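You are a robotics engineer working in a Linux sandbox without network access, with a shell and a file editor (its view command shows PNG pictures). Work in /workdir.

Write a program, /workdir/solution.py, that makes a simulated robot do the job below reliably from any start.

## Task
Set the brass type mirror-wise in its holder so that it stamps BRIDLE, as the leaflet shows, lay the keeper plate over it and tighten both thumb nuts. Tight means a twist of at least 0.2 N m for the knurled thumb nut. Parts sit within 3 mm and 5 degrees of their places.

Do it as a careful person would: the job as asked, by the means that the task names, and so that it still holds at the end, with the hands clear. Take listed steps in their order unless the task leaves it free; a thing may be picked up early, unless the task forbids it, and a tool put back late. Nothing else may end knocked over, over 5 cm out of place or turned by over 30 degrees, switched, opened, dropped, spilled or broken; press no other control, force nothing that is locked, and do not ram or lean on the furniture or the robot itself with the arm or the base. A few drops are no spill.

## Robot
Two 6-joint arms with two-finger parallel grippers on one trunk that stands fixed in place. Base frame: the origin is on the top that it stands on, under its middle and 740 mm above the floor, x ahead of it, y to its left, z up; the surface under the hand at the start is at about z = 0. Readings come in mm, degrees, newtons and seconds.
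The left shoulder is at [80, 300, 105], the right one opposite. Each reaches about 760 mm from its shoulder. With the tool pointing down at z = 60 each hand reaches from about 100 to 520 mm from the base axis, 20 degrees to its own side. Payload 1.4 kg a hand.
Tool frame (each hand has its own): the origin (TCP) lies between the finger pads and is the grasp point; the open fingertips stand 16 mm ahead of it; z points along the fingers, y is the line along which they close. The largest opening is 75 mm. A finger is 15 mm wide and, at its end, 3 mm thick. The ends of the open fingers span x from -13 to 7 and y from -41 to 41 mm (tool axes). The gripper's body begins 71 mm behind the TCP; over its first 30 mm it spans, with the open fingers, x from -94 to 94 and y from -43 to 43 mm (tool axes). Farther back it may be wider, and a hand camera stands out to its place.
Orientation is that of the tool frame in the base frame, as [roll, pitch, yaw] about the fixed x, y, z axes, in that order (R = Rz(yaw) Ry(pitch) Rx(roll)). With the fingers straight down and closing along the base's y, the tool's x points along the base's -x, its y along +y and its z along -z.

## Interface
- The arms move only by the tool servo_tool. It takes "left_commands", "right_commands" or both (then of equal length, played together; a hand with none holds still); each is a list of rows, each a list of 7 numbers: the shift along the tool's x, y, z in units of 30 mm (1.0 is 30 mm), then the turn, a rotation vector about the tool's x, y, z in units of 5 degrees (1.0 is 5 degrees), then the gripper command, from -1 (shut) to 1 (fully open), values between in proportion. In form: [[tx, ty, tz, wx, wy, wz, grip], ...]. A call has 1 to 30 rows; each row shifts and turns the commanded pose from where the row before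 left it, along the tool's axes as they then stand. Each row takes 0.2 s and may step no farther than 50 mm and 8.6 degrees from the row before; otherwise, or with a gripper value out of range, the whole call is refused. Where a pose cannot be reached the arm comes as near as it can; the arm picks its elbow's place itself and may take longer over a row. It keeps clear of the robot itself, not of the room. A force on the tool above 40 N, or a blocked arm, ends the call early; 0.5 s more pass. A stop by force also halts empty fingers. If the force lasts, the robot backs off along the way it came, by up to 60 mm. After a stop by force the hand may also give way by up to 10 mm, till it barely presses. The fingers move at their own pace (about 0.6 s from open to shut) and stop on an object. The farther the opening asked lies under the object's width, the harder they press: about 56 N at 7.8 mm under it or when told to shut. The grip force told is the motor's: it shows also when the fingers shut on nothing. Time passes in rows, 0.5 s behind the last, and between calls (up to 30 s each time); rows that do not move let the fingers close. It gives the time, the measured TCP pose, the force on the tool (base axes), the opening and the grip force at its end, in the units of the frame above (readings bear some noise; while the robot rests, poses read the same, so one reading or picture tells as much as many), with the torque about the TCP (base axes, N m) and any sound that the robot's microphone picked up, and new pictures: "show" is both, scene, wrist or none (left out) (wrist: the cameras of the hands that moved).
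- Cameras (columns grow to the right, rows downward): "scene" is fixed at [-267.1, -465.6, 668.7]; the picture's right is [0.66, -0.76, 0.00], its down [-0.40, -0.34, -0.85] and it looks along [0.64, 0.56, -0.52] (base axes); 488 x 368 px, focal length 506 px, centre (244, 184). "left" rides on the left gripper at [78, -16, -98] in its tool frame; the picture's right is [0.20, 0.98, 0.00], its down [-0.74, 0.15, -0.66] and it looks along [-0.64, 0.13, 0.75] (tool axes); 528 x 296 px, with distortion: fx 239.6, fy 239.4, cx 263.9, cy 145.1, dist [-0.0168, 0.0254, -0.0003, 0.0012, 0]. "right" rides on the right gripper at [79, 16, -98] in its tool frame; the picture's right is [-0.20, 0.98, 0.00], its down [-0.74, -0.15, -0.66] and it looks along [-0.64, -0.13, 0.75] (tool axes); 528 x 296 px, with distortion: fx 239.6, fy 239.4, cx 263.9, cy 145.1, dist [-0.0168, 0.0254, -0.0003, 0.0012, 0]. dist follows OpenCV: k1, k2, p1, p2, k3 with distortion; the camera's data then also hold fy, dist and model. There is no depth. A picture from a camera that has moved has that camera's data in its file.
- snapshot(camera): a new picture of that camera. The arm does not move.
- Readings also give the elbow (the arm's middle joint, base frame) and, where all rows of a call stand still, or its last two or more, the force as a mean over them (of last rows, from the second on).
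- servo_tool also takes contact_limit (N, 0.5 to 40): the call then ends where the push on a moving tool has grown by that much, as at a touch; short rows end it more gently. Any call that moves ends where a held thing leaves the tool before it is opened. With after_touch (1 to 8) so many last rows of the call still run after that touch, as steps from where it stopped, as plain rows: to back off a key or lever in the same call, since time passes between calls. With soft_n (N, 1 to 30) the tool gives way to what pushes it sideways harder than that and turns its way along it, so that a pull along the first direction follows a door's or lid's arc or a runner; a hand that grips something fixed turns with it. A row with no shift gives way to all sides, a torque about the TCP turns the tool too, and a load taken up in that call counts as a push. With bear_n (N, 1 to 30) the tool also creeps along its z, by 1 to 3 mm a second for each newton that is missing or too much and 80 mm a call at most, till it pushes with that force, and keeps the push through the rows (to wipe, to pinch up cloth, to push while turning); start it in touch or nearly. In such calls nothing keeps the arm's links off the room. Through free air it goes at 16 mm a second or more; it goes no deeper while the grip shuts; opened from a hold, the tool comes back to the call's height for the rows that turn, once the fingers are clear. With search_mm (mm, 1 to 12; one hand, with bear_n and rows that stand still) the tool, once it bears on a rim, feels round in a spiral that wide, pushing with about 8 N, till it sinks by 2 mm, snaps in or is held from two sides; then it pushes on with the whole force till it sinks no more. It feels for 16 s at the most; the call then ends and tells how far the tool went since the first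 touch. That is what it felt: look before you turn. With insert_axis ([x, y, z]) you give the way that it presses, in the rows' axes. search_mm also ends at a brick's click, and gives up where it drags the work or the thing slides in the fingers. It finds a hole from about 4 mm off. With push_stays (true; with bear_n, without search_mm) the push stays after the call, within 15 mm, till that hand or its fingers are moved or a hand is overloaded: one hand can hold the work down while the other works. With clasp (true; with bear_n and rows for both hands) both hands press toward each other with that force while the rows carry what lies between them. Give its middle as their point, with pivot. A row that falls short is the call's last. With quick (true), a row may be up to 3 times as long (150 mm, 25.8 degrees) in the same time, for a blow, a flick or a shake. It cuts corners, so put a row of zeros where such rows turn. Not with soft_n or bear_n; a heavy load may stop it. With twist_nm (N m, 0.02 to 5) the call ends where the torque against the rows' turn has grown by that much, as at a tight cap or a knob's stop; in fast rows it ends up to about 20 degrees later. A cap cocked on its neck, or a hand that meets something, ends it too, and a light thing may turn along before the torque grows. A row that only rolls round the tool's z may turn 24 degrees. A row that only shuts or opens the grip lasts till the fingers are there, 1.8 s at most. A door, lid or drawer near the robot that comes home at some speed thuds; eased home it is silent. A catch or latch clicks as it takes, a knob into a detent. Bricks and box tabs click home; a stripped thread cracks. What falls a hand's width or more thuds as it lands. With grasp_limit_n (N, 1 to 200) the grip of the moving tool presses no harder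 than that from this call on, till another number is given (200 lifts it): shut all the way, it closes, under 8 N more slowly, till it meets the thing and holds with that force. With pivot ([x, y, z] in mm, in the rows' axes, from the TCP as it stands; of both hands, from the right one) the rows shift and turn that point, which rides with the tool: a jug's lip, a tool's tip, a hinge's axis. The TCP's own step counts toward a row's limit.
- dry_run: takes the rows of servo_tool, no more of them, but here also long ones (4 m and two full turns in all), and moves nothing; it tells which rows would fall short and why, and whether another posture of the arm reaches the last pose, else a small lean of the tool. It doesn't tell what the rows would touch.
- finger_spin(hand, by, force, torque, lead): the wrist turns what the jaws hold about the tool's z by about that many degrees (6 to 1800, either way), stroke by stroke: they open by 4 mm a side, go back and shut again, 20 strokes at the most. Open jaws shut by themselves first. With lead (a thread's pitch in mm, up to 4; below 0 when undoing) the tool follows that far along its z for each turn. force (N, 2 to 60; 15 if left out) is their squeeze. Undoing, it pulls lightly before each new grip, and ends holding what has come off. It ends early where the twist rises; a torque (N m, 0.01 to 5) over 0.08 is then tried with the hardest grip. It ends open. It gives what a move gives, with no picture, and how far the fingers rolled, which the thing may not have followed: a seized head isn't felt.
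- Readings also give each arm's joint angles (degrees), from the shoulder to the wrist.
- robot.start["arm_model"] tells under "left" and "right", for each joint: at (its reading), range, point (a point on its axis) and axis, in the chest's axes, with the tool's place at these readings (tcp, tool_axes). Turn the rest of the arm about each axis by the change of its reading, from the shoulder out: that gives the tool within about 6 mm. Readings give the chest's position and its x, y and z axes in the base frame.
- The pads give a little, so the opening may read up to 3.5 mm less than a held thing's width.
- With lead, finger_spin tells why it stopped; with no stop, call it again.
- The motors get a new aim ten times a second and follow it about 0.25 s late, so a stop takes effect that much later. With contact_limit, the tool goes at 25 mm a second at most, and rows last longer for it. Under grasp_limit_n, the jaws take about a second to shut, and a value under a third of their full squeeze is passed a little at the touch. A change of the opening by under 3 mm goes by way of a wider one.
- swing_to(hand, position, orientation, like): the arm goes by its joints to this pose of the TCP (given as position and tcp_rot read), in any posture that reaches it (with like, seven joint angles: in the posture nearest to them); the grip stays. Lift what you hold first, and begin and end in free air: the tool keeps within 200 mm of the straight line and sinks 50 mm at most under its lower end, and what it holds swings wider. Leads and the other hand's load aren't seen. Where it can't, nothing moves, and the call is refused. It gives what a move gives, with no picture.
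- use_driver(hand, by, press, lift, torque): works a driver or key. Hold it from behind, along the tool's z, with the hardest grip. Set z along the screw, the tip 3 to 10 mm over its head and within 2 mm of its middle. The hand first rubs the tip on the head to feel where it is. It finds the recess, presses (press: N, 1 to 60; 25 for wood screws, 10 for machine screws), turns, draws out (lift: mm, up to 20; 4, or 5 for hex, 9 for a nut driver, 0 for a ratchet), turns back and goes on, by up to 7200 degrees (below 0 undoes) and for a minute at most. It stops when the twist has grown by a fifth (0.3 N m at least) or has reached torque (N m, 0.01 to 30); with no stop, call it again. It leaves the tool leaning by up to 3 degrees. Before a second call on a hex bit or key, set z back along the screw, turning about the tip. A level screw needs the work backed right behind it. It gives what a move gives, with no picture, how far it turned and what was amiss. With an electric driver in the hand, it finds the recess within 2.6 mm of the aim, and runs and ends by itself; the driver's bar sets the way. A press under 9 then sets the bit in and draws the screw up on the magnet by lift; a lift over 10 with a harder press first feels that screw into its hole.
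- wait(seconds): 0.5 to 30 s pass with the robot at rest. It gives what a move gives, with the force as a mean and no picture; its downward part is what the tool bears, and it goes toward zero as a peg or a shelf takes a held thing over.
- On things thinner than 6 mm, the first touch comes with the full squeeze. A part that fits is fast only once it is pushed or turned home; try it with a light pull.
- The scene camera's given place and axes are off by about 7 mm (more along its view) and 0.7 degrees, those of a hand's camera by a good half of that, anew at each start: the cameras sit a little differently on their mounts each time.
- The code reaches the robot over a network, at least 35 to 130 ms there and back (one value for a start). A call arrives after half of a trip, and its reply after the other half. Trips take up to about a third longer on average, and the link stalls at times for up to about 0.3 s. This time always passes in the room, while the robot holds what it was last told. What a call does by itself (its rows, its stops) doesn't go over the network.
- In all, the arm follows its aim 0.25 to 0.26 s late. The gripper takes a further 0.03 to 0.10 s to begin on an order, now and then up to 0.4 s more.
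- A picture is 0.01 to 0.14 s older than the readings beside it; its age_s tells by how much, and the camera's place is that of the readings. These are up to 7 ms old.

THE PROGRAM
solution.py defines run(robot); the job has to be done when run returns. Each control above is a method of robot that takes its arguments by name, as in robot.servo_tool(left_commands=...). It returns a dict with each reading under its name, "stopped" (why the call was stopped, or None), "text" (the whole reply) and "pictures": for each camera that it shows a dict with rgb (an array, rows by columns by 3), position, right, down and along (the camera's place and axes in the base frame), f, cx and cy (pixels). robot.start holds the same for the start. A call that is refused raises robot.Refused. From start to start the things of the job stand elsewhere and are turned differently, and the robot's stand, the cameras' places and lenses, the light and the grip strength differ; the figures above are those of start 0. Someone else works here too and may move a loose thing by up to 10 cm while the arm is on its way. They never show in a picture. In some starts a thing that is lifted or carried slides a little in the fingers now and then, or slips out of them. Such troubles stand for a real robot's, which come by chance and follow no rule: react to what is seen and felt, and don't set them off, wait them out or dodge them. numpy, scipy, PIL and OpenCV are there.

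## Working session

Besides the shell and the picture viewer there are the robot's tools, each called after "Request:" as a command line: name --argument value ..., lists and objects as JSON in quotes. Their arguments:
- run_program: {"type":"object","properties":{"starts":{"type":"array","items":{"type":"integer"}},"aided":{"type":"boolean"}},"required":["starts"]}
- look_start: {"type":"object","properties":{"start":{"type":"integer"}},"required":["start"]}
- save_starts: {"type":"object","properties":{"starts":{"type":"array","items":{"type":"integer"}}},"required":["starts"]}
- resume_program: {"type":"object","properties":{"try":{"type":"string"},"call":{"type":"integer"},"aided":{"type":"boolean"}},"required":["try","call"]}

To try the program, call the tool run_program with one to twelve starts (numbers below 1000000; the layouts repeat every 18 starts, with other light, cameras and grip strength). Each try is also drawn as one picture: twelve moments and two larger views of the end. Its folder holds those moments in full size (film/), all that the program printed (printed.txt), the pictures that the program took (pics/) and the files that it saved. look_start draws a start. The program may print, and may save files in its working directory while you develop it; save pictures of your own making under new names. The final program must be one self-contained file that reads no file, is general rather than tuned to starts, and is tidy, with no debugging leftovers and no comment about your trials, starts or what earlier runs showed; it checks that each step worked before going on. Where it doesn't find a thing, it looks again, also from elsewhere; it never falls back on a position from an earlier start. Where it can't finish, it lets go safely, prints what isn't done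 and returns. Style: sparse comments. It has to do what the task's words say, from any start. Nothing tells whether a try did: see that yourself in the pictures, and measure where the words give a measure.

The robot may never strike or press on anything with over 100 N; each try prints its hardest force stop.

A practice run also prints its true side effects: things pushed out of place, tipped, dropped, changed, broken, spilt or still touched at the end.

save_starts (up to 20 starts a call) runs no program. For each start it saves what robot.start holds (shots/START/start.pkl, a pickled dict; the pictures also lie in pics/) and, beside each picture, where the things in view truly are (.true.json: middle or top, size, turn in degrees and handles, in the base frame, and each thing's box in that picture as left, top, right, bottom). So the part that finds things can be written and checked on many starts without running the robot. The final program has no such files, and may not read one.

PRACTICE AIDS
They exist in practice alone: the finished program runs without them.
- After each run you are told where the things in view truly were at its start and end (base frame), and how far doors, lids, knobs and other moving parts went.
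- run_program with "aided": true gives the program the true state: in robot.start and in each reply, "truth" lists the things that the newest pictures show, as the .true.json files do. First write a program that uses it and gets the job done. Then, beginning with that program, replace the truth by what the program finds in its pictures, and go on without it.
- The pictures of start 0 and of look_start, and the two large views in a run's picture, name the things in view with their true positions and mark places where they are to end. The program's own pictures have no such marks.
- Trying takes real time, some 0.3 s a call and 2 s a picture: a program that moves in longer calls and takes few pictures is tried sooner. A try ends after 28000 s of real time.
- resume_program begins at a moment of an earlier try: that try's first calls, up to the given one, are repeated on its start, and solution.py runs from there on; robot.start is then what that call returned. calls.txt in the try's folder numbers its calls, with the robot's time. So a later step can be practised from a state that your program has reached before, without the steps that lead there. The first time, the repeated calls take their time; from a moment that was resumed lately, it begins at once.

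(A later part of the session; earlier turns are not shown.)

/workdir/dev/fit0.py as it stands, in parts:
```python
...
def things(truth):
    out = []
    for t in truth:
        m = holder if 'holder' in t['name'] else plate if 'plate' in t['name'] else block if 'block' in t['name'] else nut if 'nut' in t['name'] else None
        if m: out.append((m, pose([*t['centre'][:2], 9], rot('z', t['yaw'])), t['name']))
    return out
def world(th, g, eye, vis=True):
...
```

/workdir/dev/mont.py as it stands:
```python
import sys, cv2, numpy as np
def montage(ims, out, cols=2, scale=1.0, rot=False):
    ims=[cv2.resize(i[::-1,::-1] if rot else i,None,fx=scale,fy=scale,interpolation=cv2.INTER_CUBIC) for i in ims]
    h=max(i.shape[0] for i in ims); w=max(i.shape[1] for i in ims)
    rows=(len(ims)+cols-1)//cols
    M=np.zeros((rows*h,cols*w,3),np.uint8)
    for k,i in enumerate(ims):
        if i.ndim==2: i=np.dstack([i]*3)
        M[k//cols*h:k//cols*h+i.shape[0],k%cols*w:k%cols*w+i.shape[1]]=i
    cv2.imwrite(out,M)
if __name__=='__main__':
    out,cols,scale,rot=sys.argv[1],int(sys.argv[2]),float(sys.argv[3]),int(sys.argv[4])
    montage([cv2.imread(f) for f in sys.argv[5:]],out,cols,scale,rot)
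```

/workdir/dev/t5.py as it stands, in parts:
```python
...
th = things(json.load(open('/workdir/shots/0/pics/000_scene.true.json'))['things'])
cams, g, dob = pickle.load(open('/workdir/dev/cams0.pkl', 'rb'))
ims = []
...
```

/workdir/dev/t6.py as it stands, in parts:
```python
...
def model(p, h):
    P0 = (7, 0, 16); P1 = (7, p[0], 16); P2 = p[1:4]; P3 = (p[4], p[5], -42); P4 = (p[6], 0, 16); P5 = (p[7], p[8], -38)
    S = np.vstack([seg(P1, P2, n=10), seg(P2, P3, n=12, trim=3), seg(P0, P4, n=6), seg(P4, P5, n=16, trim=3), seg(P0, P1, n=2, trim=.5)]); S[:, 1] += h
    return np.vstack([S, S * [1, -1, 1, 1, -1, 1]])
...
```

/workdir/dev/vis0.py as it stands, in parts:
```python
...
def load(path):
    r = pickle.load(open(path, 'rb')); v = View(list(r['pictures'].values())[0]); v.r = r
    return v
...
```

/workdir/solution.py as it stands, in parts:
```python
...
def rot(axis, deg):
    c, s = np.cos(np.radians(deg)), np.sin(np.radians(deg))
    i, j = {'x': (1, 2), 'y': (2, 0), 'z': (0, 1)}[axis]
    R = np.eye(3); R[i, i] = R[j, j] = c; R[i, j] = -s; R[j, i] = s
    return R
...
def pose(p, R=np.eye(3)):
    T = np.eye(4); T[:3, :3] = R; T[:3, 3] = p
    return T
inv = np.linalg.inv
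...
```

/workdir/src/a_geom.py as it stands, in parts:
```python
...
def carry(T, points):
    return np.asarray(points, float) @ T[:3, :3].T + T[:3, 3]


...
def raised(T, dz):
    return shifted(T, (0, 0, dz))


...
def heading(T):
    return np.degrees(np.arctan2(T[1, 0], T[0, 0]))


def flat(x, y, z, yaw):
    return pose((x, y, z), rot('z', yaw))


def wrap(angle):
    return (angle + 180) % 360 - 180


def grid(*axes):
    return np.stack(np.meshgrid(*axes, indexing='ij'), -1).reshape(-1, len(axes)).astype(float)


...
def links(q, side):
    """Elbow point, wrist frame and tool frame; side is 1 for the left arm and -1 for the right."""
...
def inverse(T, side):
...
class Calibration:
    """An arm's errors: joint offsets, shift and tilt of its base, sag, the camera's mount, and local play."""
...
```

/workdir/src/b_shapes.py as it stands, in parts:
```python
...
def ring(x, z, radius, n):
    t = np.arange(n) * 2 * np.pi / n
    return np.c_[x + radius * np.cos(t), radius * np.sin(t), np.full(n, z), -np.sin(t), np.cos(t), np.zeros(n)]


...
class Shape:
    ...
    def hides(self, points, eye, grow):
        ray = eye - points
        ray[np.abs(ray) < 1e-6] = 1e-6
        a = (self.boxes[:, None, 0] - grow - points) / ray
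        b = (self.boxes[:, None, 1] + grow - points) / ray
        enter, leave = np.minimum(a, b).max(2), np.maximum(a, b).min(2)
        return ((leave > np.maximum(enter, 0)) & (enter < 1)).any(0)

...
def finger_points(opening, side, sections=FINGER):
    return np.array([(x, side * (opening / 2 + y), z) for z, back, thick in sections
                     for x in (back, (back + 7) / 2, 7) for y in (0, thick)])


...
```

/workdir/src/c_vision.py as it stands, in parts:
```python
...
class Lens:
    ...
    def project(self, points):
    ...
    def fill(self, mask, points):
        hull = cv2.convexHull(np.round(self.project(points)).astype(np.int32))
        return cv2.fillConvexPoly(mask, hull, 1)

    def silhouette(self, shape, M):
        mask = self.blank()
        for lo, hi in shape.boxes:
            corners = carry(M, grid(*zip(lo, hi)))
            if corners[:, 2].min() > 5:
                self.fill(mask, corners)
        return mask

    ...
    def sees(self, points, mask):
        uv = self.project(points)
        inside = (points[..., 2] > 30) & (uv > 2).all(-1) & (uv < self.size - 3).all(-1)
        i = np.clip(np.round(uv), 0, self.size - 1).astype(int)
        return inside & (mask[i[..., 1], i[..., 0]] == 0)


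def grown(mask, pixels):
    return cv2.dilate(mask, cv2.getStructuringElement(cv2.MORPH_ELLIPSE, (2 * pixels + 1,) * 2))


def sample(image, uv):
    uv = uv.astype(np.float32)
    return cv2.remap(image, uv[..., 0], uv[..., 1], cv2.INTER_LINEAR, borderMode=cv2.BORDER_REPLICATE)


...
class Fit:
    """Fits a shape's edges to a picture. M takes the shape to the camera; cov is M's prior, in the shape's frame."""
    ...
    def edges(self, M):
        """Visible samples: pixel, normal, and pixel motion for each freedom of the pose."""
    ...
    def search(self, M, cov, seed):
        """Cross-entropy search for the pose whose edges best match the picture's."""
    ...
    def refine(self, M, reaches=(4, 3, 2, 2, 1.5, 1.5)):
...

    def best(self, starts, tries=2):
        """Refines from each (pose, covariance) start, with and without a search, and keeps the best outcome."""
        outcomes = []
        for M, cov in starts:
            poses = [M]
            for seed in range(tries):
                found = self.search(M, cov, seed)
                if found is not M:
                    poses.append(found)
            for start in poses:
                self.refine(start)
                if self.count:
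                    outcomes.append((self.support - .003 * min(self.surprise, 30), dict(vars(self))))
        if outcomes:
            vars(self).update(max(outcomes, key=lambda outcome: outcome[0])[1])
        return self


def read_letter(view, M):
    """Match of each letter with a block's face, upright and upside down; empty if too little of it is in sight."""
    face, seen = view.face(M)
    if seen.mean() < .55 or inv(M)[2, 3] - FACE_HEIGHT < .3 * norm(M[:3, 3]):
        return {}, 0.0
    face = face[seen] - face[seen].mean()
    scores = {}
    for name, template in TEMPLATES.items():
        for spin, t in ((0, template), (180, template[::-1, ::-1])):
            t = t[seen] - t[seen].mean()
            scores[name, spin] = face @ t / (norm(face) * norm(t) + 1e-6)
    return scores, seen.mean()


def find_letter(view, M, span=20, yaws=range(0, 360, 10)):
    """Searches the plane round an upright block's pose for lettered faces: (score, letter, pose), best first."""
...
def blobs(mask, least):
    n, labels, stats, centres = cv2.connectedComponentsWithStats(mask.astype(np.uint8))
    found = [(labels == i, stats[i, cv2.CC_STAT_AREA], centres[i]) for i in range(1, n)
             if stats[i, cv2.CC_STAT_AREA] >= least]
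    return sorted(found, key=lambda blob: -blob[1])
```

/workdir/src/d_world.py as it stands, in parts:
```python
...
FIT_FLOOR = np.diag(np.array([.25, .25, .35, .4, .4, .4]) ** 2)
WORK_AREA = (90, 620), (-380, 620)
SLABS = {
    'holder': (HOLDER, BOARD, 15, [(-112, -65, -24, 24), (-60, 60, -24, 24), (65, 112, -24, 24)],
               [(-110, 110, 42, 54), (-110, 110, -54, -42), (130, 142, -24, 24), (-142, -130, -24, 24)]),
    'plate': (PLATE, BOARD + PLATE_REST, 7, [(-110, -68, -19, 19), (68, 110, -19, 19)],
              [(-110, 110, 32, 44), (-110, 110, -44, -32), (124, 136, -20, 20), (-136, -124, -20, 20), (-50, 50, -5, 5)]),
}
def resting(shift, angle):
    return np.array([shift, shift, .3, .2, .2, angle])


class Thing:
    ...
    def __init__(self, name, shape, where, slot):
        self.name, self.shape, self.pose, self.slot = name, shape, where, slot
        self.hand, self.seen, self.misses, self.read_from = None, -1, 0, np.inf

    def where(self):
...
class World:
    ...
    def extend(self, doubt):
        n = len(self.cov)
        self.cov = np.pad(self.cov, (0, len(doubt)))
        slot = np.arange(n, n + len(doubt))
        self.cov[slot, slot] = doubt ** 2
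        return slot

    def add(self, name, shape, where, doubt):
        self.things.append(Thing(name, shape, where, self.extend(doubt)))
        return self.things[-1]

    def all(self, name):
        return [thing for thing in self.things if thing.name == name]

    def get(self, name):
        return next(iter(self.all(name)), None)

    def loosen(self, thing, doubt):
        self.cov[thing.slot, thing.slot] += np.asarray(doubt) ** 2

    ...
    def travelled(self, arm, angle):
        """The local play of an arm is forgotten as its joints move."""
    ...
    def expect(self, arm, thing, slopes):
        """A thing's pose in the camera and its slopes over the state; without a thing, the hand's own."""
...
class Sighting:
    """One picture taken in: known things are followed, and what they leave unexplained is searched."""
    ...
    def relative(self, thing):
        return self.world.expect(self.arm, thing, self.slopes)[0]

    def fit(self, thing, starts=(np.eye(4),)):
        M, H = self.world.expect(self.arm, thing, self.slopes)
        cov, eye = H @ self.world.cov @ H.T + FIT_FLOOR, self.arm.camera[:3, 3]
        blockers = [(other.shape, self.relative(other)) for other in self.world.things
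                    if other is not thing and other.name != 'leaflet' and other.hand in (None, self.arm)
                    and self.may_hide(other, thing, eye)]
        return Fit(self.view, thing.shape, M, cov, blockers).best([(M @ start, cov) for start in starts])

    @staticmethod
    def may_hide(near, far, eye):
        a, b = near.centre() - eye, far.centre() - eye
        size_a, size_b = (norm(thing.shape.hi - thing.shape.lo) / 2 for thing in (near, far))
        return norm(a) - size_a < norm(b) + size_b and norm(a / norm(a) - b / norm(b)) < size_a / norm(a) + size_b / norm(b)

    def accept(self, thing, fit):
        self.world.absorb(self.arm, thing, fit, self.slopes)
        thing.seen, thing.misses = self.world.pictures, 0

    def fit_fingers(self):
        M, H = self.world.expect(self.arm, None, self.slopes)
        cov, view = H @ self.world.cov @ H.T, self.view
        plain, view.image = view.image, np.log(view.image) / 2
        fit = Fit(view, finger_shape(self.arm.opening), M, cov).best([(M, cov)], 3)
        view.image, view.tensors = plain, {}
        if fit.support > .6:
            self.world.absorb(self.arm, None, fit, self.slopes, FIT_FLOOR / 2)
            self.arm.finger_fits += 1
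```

```bash
cd /workdir; cat >> src/d_world.py <<'EOF'

    def exposure(self, thing):
        """The share of a thing that should be in sight."""
        points = carry(self.relative(thing), thing.shape.points)
        seen = self.view.sees(points, self.view.mask) & (norm(points, axis=1) < (380 if thing.small else 480))
        for shape, N in self.blockers(thing):
            seen &= ~shape.hides(carry(inv(N), points), inv(N)[:3, 3], 0)
        return seen.mean()

    def credible(self, thing, fit):
        if fit.count < 25 or fit.support < (.55 if thing.small else .45):
            return False
        if thing.name == 'nut':
            return thing.hand is not None or self.nut_colours(fit.M)
        if thing.name in LETTERS and not thing.hand:
            scores = read_letter(self.view, fit.M)
            return not scores or scores[thing.name, 0] > max(.5, max(scores.values()) - .08)
        return True

    def follow(self, thing):
        exposure = self.exposure(thing)
        if exposure < (.45 if thing.small else .12):
            return
        fit = self.fit(thing)
        if not self.credible(thing, fit) or fit.support < .7 and thing.small:
            slack = (5, 2, 5, 3, 12, 3) if thing.hand else resting(6, 10 if thing.small else 2)
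            wider = self.fit(thing, slack)
            if wider.support > max(fit.support + .1, .6) and self.credible(thing, wider):
                self.world.loosen(thing, slack)
                fit = wider
        if self.credible(thing, fit):
            self.accept(thing, fit)
        elif exposure > (.75 if thing.small else .4):
            thing.misses += 1

    def try_new(self, name, shape, where, doubt):
        """Adds a thing if the picture bears it out."""
        thing = self.world.add(name, shape, where, doubt)
        fit = self.fit(thing)
        if self.credible(thing, fit):
            self.accept(thing, fit)
            return thing
        self.world.forget(thing)

    def covered(self, things, margin):
        mask = self.view.mask.copy()
        for thing in things:
            if thing.hand in (None, self.arm):
                mask |= self.view.silhouette(thing.shape, self.relative(thing))
        return grown(mask, margin) > 0

    def find_slab(self, name):
        shape, foot, height, inside, outside = SLABS[name]
        score, where = find_slab(self.view, self.arm.camera, foot + height, inside, outside, range(-180, 0, 4))
        if score > .5:
            self.try_new(name, shape, raised(where, -height), resting(12, 4))

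    def find_leaflet(self):
        for end in (1, -1):
            def mirrored(patches):
                return [(*sorted((end * x0, end * x1)), y0, y1) for x0, x1, y0, y1 in patches]
            score, corner = find_slab(self.view, self.arm.camera, BOARD + 2,
                                      mirrored([(-30, -4, 3, 14), (-130, -60, 3, 14), (-110, -50, 70, 100)]),
                                      mirrored([(-110, 0, -18, -4), (8, 34, -4, 10)]), range(-130, -49, 4))
            if score > .8:
                where = raised(corner, -1) @ pose((-210 * end, 0, 0), rot('x', LEAFLET_LEAN))
                if self.try_new('leaflet', LEAFLET, where, np.array([8, 8, .5, .3, .5, 3])):
                    return

    def spots(self, mask, height):
        """Blobs of a mask: where each lies on a level plane, its distance and its size in square millimetres."""
        camera = self.arm.camera
        for blob, area, centre in blobs(mask, 30):
            ray = self.view.ray(centre)
            way = camera[:3, :3] @ ray
            depth = (height - camera[2, 3]) / min(way[2], -1e-3)
            spot = camera[:3, 3] + depth * way
            if depth * norm(ray) < 430 and all(lo < v < hi for v, (lo, hi) in zip(spot, WORK_AREA)):
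                yield spot, depth * norm(ray), area * (depth / self.view.f[0]) ** 2 / norm(ray)

    def find_blocks(self):
        known = self.covered([thing for thing in self.world.things if not thing.misses and thing.name != 'holder'], 3)
        brass = cv2.morphologyEx((self.view.brass & ~known).astype(np.uint8), cv2.MORPH_CLOSE, np.ones((5, 5)))
        for spot, distance, size in self.spots(brass, BOARD + 15):
            if size > 150 and not self.find_upright(spot, distance):
                self.world.hint('block', spot)

    def find_upright(self, spot, distance):
        camera = self.arm.camera
        found = find_letter(self.view, inv(camera) @ flat(*spot[:2], BOARD, 0))
        if len(found) < 2 or found[0][0] < .62:
            return None
        thing = self.world.add('block', PLAIN_BLOCK, camera @ found[0][2], resting(2, 5))
        fit = self.fit(thing)
        self.world.forget(thing)
        scores = read_letter(self.view, fit.M)
        if fit.support < .5 or not scores:
            return None
        letter, spin = max(scores, key=scores.get)
        rival = max(score for (name, _), score in scores.items() if name != letter)
        if scores[letter, spin] < max(.7, rival + .05):
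            return None
        where, former = flat(*(camera @ fit.M)[:2, 3], BOARD, heading(camera @ fit.M) + spin), self.world.get(letter)
        if former and (former.hand or former.seen == self.world.pictures):
            return None
        thing = self.try_new(letter, BLOCKS[letter], where, resting(2, 5))
        if thing:
            self.world.settle(thing, former)
        return thing

    def nut_colours(self, M):
        uv = self.view.project(carry(M, ring(0, 11.5, 8.5, 16)[:, :3]))[None]
        return np.mean((sample(self.view.shade, uv) < .5) & (sample(self.view.grey.astype(np.uint8), uv) > 0)) > .7

    def find_nuts(self):
        known = self.covered([thing for thing in self.world.things if not thing.misses], 4)
        dark = (self.view.grey & (self.view.shade < .45) & ~known).astype(np.uint8)
        for spot, distance, size in self.spots(cv2.morphologyEx(dark, cv2.MORPH_OPEN, np.ones((3, 3))), BOARD + 7):
            if 150 < size < 1000:
                thing = size > 330 and self.try_new('nut', NUT, flat(*spot[:2], BOARD, 0), resting(4, .1))
                if thing:
                    self.world.settle(thing, None)
                else:
                    self.world.hint('nut', spot)
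EOF
python3 - <<'EOF'
s=open('/workdir/src/d_world.py').read()
old=s[s.index("    def fit(self, thing, starts"):s.index("    @staticmethod")]
new='''    def blockers(self, thing):
        return [(other.shape, self.relative(other)) for other in self.world.things
                if other is not thing and other.name != 'leaflet' and other.hand in (None, self.arm)
                and not other.misses and self.may_hide(other, thing, self.arm.camera[:3, 3])]

    def fit(self, thing, slack=(0,) * 6):
        M, H = self.world.expect(self.arm, thing, self.slopes)
        cov = H @ self.world.cov @ H.T + (H[:, thing.slot] * np.square(slack)) @ H[:, thing.slot].T + FIT_FLOOR
        return Fit(self.view, thing.shape, M, cov, self.blockers(thing)).best()

'''
s=s.replace(old,new)
s=s.replace(".best([(M, cov)], 3)",".best(3)")
s=s.replace('''        self.hand, self.seen, self.misses, self.read_from = None, -1, 0, np.inf
''','''        self.hand, self.seen, self.misses = None, -1, 0
        self.small = norm(shape.hi - shape.lo) < 100
''')
s=s.replace('''    def loosen(self''','''    def forget(self, thing):
        self.things.remove(thing)
        if thing.slot[-1] == len(self.cov) - 1:
            self.cov = self.cov[:-6, :-6]

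    def hint(self, kind, spot):
        if all(norm(spot - other) > 25 for _, other in self.hints):
            self.hints.append((kind, spot))

    def settle(self, thing, former):
        """A newly found thing takes the place of the hints at it and of its former self."""
        self.hints = [hint for hint in self.hints if norm(hint[1] - thing.centre()) > 35]
        if former:
            self.forget(former)

    def loosen(self''')
open('/workdir/src/d_world.py','w').write(s)
s=open('/workdir/src/c_vision.py').read()
old=s[s.index("    def best(self"):s.index("def read_letter")]
new='''    def best(self, tries=2):
        """Refines from the prior and, unless that fits well, from searches round it; keeps the best outcome."""
        outcomes = []
        for seed in range(tries + 1):
            start = self.search(self.prior, self.cov, seed) if seed else self.prior
            if (seed == 0 or start is not self.prior) and self.refine(start).count:
                outcomes.append((self.support - .003 * min(self.surprise, 30), dict(vars(self))))
                if self.support > .85:
                    break
        if outcomes:
            vars(self).update(max(outcomes, key=lambda outcome: outcome[0])[1])
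        return self


'''
s=s.replace(old,new)
s=s.replace("        return {}, 0.0\n","        return {}\n").replace("    return scores, seen.mean()\n","    return scores\n")
s=s.replace('''            corners = carry(M, grid(*zip(lo, hi)))
            if corners[:, 2].min() > 5:
                self.fill(mask, corners)
''','''            points = carry(M, grid(*np.linspace(lo, hi, 2 + int(max(hi - lo) // 30)).T))
            points = points[points[:, 2] > .4 * norm(points, axis=1)]
            if len(points):
                self.fill(mask, points)
''')
open('/workdir/src/c_vision.py','w').write(s)
EOF
cat > src/e_arm.py <<'EOF'
# ---------------------------------------------------------------- arms

class Arm:
    def __init__(self, robot, world, side):
        self.robot, self.world, self.side, self.name = robot, world, side, 'left' if side > 0 else 'right'
        self.slot, self.grip, self.held, self.finger_fits = world.extend(ARM_DOUBT), 1.0, None, 0
        world.arms.append(self)
        picture = robot.start['pictures'][self.name]
        u, _, v = np.linalg.svd(np.array([picture['right'], picture['down'], picture['along']]).T)
        reading = self.reading_in(robot.start)
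        self.lens, self.q = Lens(picture), inverse(reading, side)
        self.model = Calibration(side, inv(reading) @ pose(picture['position'], u @ v), np.zeros(len(ARM_DOUBT)))
        self.read(robot.start)

    def reading_in(self, reply):
        roll, pitch, yaw = reply[self.name + '_tcp_rot']
        return pose(reply[self.name + '_position'], rot('z', yaw) @ rot('y', pitch) @ rot('x', roll))

    def read(self, reply):
        self.reading = self.reading_in(reply)
        self.opening, self.force = reply[self.name + '_gripper_width'], np.array(reply[self.name + '_contact_force'])
        self.moment = np.array(reply[self.name + '_moment'])
        q = inverse(self.reading, self.side)
        if q is not None:
            self.world.travelled(self, np.abs(q - self.q).max())
            self.q = q

    @property
    def tool(self):
        return self.model.tool(self.q)

    @property
    def camera(self):
        return self.model.camera(self.q)
EOF
cat > dev/build.py <<'EOF'
import sys, glob
def text(extra=()):
    parts = [open(f).read().rstrip('\n') for f in sorted(glob.glob('/workdir/src/[a-z]_*.py'))] + [open(f).read() for f in extra]
    return '\n\n\n'.join(parts).rstrip('\n') + '\n'
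if __name__ == '__main__':
    open('/workdir/solution.py', 'w').write(text(sys.argv[1:]))
EOF
cat > dev/lib.py <<'EOF'
import os; os.environ['OMP_NUM_THREADS'] = os.environ['OPENBLAS_NUM_THREADS'] = '1'
import sys, pickle, json, time, types; sys.path.insert(0, '/workdir/dev')
import build
from mont import montage
open('/tmp/sol.py', 'w').write(build.text()); sys.path.insert(0, '/tmp')
import sol
from sol import *
np.set_printoptions(precision=2, suppress=True, linewidth=200)
def tname(t):
    n = t['name']
    return n.split()[2].upper() if 'letter' in n else 'nut' if 'nut' in n else 'plate' if 'plate' in n else 'holder' if 'holder' in n else 'leaflet' if 'leaflet' in n else None
def truth_of(s):
    th = {}
    for c in ('scene', 'left', 'right'):
        for t in json.load(open(f'/workdir/shots/{s % 18}/pics/000_{c}.true.json'))['things']: th[(t['name'], tuple(t['centre']))] = t
    return list(th.values())
def errors(world, truth):
    out = []
    for th in world.things:
        c = [t for t in truth if tname(t) == th.name]; W = th.where()
        if th.name == 'leaflet': out.append(f'leaf {W[0,3]:.0f},{W[1,3]:.0f},{heading(W):.0f}'); continue
        if not c: out.append(f'{th.name}? {W[:3,3].round(0)}'); continue
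        t = min(c, key=lambda t: norm(np.array(t['centre'][:2]) - W[:2, 3])); d = W[:2, 3] - t['centre'][:2]
        a = 0 if th.name == 'nut' else wrap(heading(W) - t['yaw'])
        if th.name in 'IH' or not th.small: a = wrap(2 * a) / 2
        out.append(f"{th.name}{'!' * th.misses} {d[0]:.1f},{d[1]:.1f},{a:.0f}")
    return ' | '.join(out)
def overlay(S, rgb, k=2):
    im = cv2.resize(rgb[..., ::-1], None, fx=k, fy=k, interpolation=cv2.INTER_CUBIC)
    cs = cv2.findContours(cv2.resize(S.view.mask, None, fx=k, fy=k), cv2.RETR_LIST, cv2.CHAIN_APPROX_NONE)[0]; cv2.drawContours(im, cs, -1, (255, 0, 255), 1)
    labels = []
    for th in S.world.things:
        if th.hand not in (None, S.arm): continue
        M = S.relative(th); uv, n, _ = Fit(S.view, th.shape, M, np.eye(6), S.blockers(th)).edges(M)
        c = (0, 255, 0) if th.seen == S.world.pictures else (0, 0, 255)
        for p in (uv + .5) * k - .5: cv2.circle(im, tuple(np.round(p * 16).astype(int)), 8, c, -1, cv2.LINE_AA, 4)
        if len(uv): labels.append((th.name, uv.mean(0) * k, c))
    for kind, spot in S.world.hints:
        p = carry(inv(S.arm.camera), spot)
        if p[2] > 30: cv2.circle(im, tuple((S.view.project(p) * k).astype(int)), 14, (255, 255, 0), 1)
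    im = np.ascontiguousarray(im[::-1, ::-1])
    for n, p, c in labels: cv2.putText(im, n, (int(im.shape[1] - p[0] + 15), int(im.shape[0] - p[1] - 15)), 0, .5, c, 1)
    return im
EOF
cat > dev/t7.py <<'EOF'
from lib import *
ims = []
for s in range(18):
    d = pickle.load(open(f'/workdir/shots/{s}/start.pkl', 'rb')); robot = types.SimpleNamespace(start=d)
    w = World(); arms = [Arm(robot, w, sg) for sg in (1, -1)]
    for a in arms:
        t = time.time(); S = Sighting(w, a, d['pictures'][a.name])
        print(s, a.name, a.finger_fits, a.model.errors[MOUNT], '%.2f' % (time.time() - t), errors(w, truth_of(s)))
        if a.side > 0: ims.append(overlay(S, d['pictures'][a.name]['rgb'], 1))
montage(ims, '/tmp/m.png', 3)
EOF
cd dev; python3 t7.py
```

```text
0 left 1 [-0.41  0.37  1.78 -0.07 -0.02  0.15] 1.20 holder 7.4,2.8,4 | leaf 539,147,-87 | D -13.2,4.9,4 | T -7.7,3.1,3 | R -4.4,8.6,3
0 right 1 [ 1.64 -2.3   0.04  0.01  0.08  0.04] 0.41 holder 4.2,2.7,3 | leaf 535,145,-88 | D -12.2,4.8,3 | T -7.9,3.3,3 | R -5.1,7.7,2 | I 3.5,1.1,1 | nut 6.6,1.0,0
1 left 1 [-3.31 -1.36  2.32  0.08 -0.22 -0.08] 1.10 holder 214.9,-50.5,61 | leaf 494,-92,-94 | T 0.5,-5.3,-7 | nut -22.5,-12.8,0
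1 right 1 [ 2.89 -1.14  4.86  0.01  0.02  0.01] 0.49 holder 218.2,-45.9,62 | leaf 503,-88,-92 | T -0.2,-4.8,-6 | nut -19.7,-11.1,0
2 left 1 [-0.79 -0.15 -2.54 -0.01 -0.11  0.05] 0.51 
2 right 1 [ 2.98 -4.26  1.87  0.05  0.1  -0.22] 0.42 
3 left 1 [-3.04 -0.67  1.38  0.   -0.12  0.08] 1.10 holder 0.4,2.1,1 | leaf 531,141,-89 | T -6.1,3.1,1 | E -1.0,4.7,1
3 right 1 [-0.85 -0.3   5.79 -0.04 -0.09 -0.15] 0.26 holder 0.4,2.1,1 | leaf 531,141,-89 | T -6.1,3.1,1 | E -1.0,4.7,1
4 left 1 [-1.62 -2.11  4.61  0.09 -0.04  0.01] 0.55 
4 right 1 [ 1.37 -5.39 12.26  0.18  0.06  0.06] 0.47 
5 left 1 [ 2.81  0.38 -4.   -0.04  0.1   0.01] 0.56 
5 right 1 [ 2.64 -2.3  -3.25  0.09  0.16  0.05] 0.43 
6 left 1 [-1.82 -0.02  1.08  0.01 -0.03  0.12] 0.61 
6 right 1 [-1.94  0.33 -3.97 -0.07 -0.21 -0.14] 0.47 
7 left 1 [-0.28 -4.69 -0.36  0.14 -0.02 -0.1 ] 0.63 
7 right 1 [-1.61 -3.66  3.07  0.07 -0.09 -0.01] 0.40 
8 left 1 [-0.82 -2.7  -0.35  0.25 -0.08 -0.12] 0.65 
8 right 1 [ 1.98 -0.13  7.05 -0.09  0.05  0.16] 0.44 
9 left 1 [ 0.87 -3.86  4.89 -0.01 -0.04  0.08] 1.02 holder 1.1,0.7,2 | leaf 531,139,-89 | T -5.7,1.3,1
9 right 1 [-0.4  -2.77  2.6   0.01  0.01  0.1 ] 0.42 holder 1.1,0.7,2 | leaf 531,139,-89 | T -5.7,1.3,1 | L 0.4,-1.4,0
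10 left 1 [-1.77  0.95  0.83 -0.04 -0.06  0.09] 0.52 
10 right 1 [-0.04  2.93  5.27  0.06 -0.01  0.15] 0.52 
11 left 1 [ 0.66 -2.13  8.22  0.08  0.01  0.06] 0.70 
11 right 1 [ 2.43  1.15  6.63 -0.06  0.03 -0.24] 0.46 
12 left 1 [ 7.77 -1.55 -4.06  0.15  0.26 -0.11] 0.73 
12 right 1 [ 1.33 -2.74 -5.73  0.05 -0.07 -0.04] 0.45 
13 left 1 [ 2.72 -2.14 -1.14 -0.08  0.1   0.1 ] 0.58 
13 right 1 [ 1.59 -1.5   2.19  0.02  0.05  0.  ] 0.42 
14 left 1 [  2.76  -4.28 -10.35   0.01   0.12   0.14] 0.69 
14 right 1 [ 2.66 -1.11 -2.18  0.08  0.11  0.18] 0.47 
15 left 1 [ 5.78 -4.39 -2.86  0.2   0.17  0.05] 0.71 
15 right 1 [ 6.09 -1.13 -0.07  0.07  0.28  0.14] 0.45 
16 left 1 [-1.73  0.15 -1.78 -0.1  -0.14 -0.19] 1.12 holder 6.3,-10.8,3 | leaf 590,144,-86 | E -16.0,-0.2,2 | D -5.0,-1.0,3
16 right 1 [-0.78 -2.05  4.88  0.04  0.01  0.06] 0.46 holder 6.3,-10.8,3 | leaf 590,144,-86 | E -16.0,-0.2,2 | D -5.0,-1.0,3 | nut 3.9,1.1,0
17 left 1 [ 1.23  0.08 13.59  0.14  0.03  0.09] 0.71 
17 right 1 [-0.06  0.02  6.92  0.02  0.02 -0.01] 0.41 
```

View /tmp/m.png

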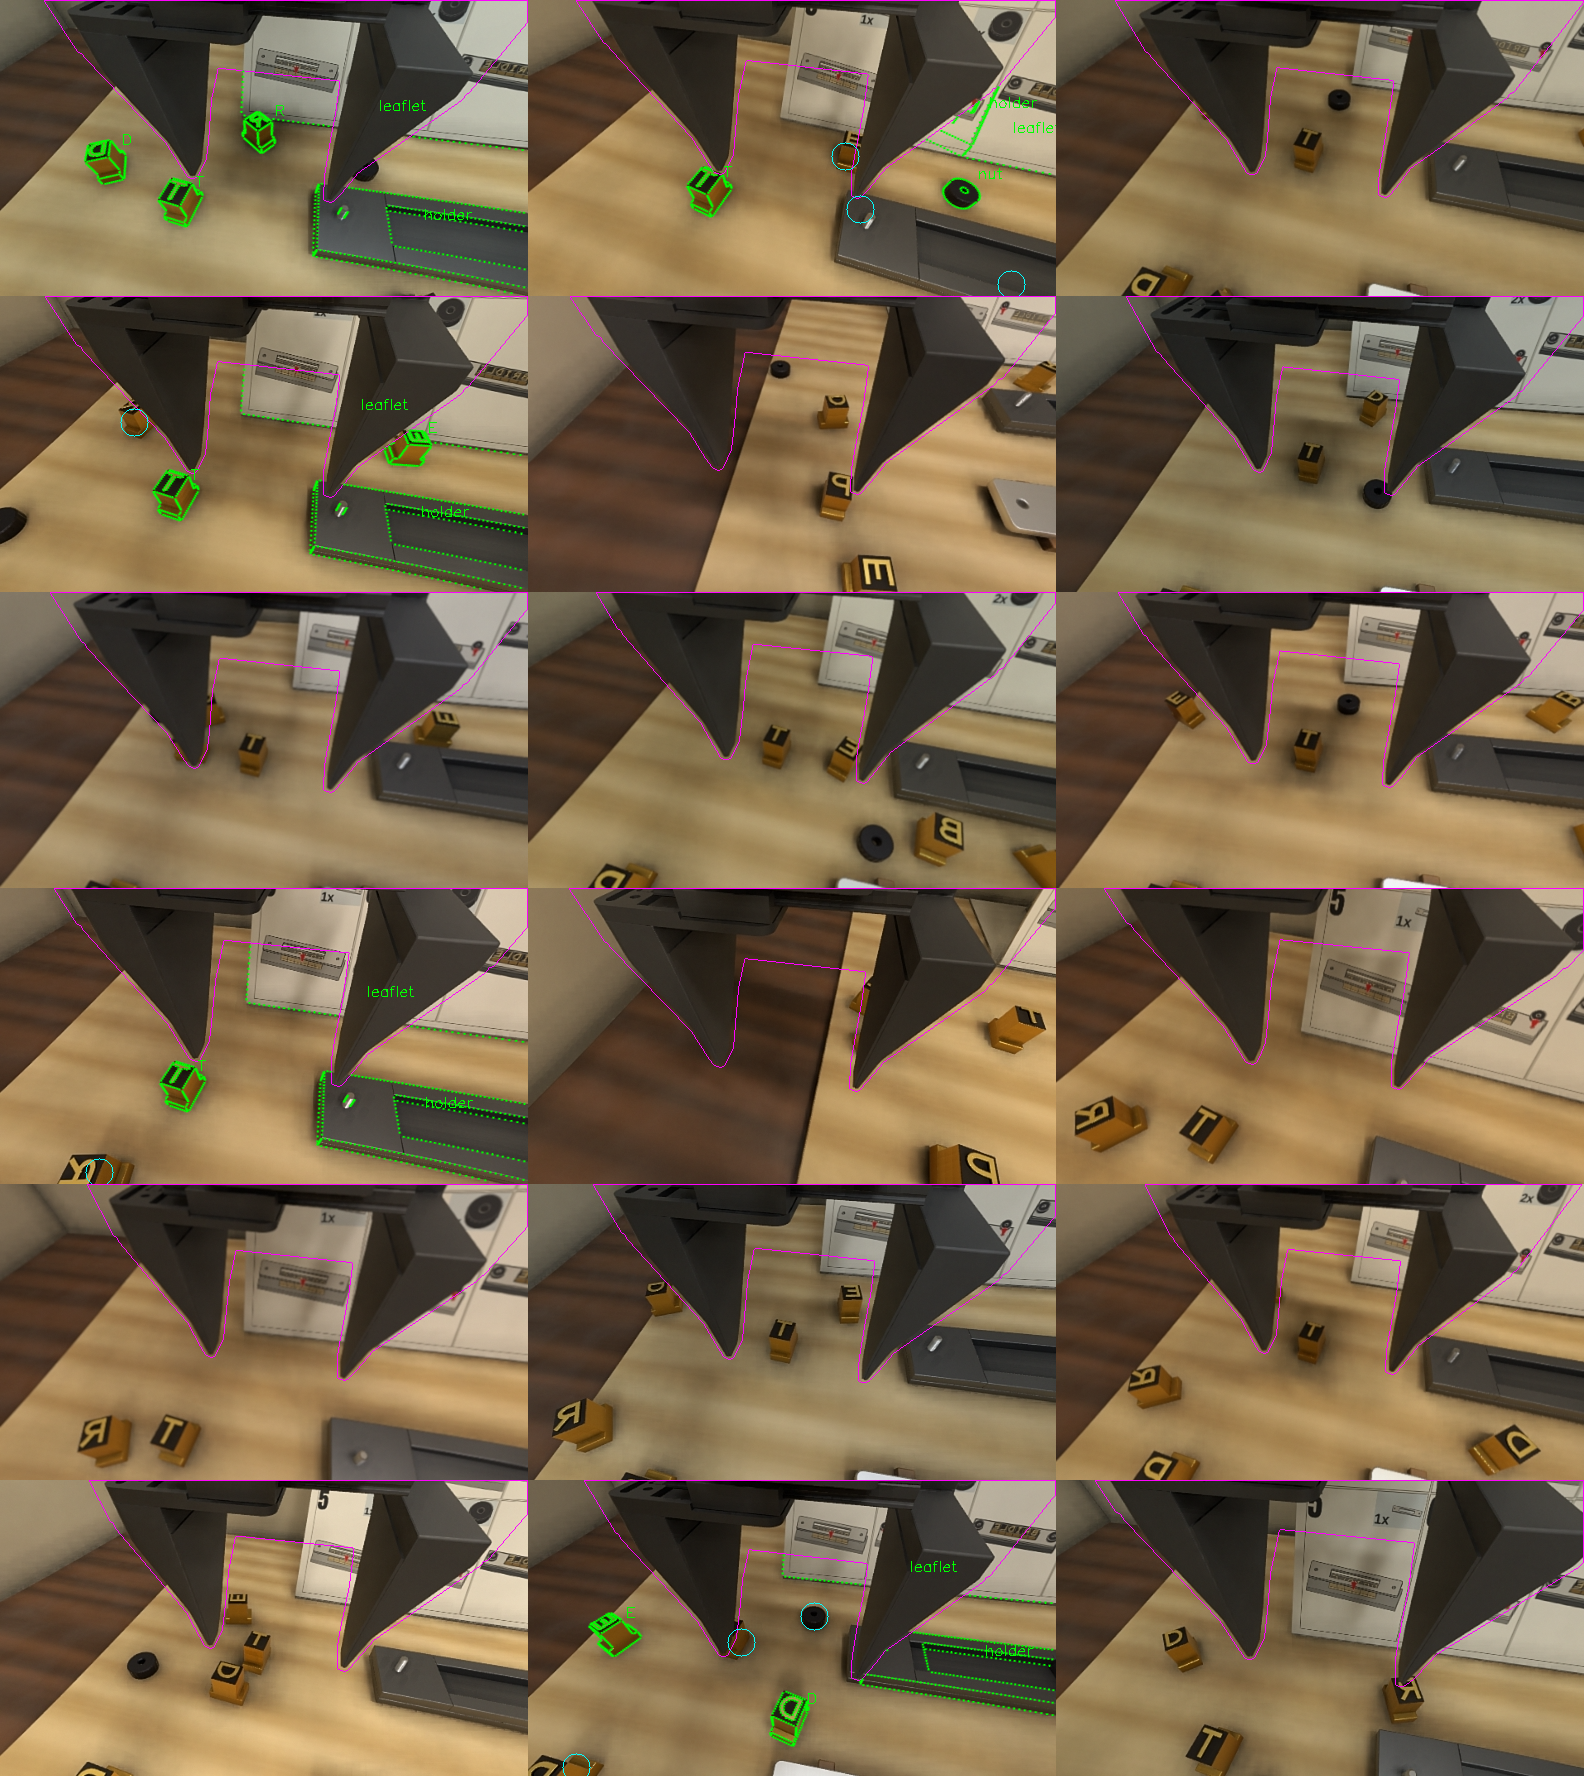

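```bash
cd /workdir/dev; cat > t8.py <<'EOF'
from lib import *
ims = []
def bulk(q, side):
    elbow, wrist, T = links(q, side)
    top = carry(wrist, -WRIST)
    return np.r_[np.c_[carry(wrist, [(0, 0, 0), (45, 0, 0), (35, 0, 45), (0, 0, 74)]), (42, 42, 42, 45)],
                 np.c_[np.linspace(elbow, top, 5)[:-1] + (0, 0, 20), np.full(4, 55)],
                 np.c_[carry(T, [(-44, 0, -130), (-60, 30, -85), (-60, -30, -85), (-20, 30, -85), (-20, -30, -85), (80, -16 * side, -98), (30, 0, -115)]), (42, 32, 32, 32, 32, 27, 25)]]
for i in range(6):
    r = pickle.load(open(f'/workdir/runs/005_start0/g{i}.pkl', 'rb')); T = pickle.load(open(f'/workdir/runs/005_start0/gT{i}.pkl', 'rb'))
    p = r['pictures']['right']; L = Lens(p); C = pose(p['position'], np.array([p['right'], p['down'], p['along']]).T)
    im = cv2.resize(p['rgb'][..., ::-1], None, fx=1.5, fy=1.5); im = (255 * (im / 255) ** .6).astype(np.uint8)
    for s in bulk(inverse(T, 1), 1):
        c = carry(inv(C), s[:3]); cv2.circle(im, tuple((L.project(c) * 1.5).astype(int)), int(1.5 * 240 * s[3] / c[2]), (0, 255, 0), 1)
    for c in carry(inv(C) @ T, finger_points(75, 1)): cv2.circle(im, tuple((L.project(c) * 1.5).astype(int)), 1, (0, 0, 255), 1)
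    ims.append(im)
montage(ims, '/tmp/m.png', 2, 1, True)
EOF
python3 t8.py
```

```text
(no output)
```

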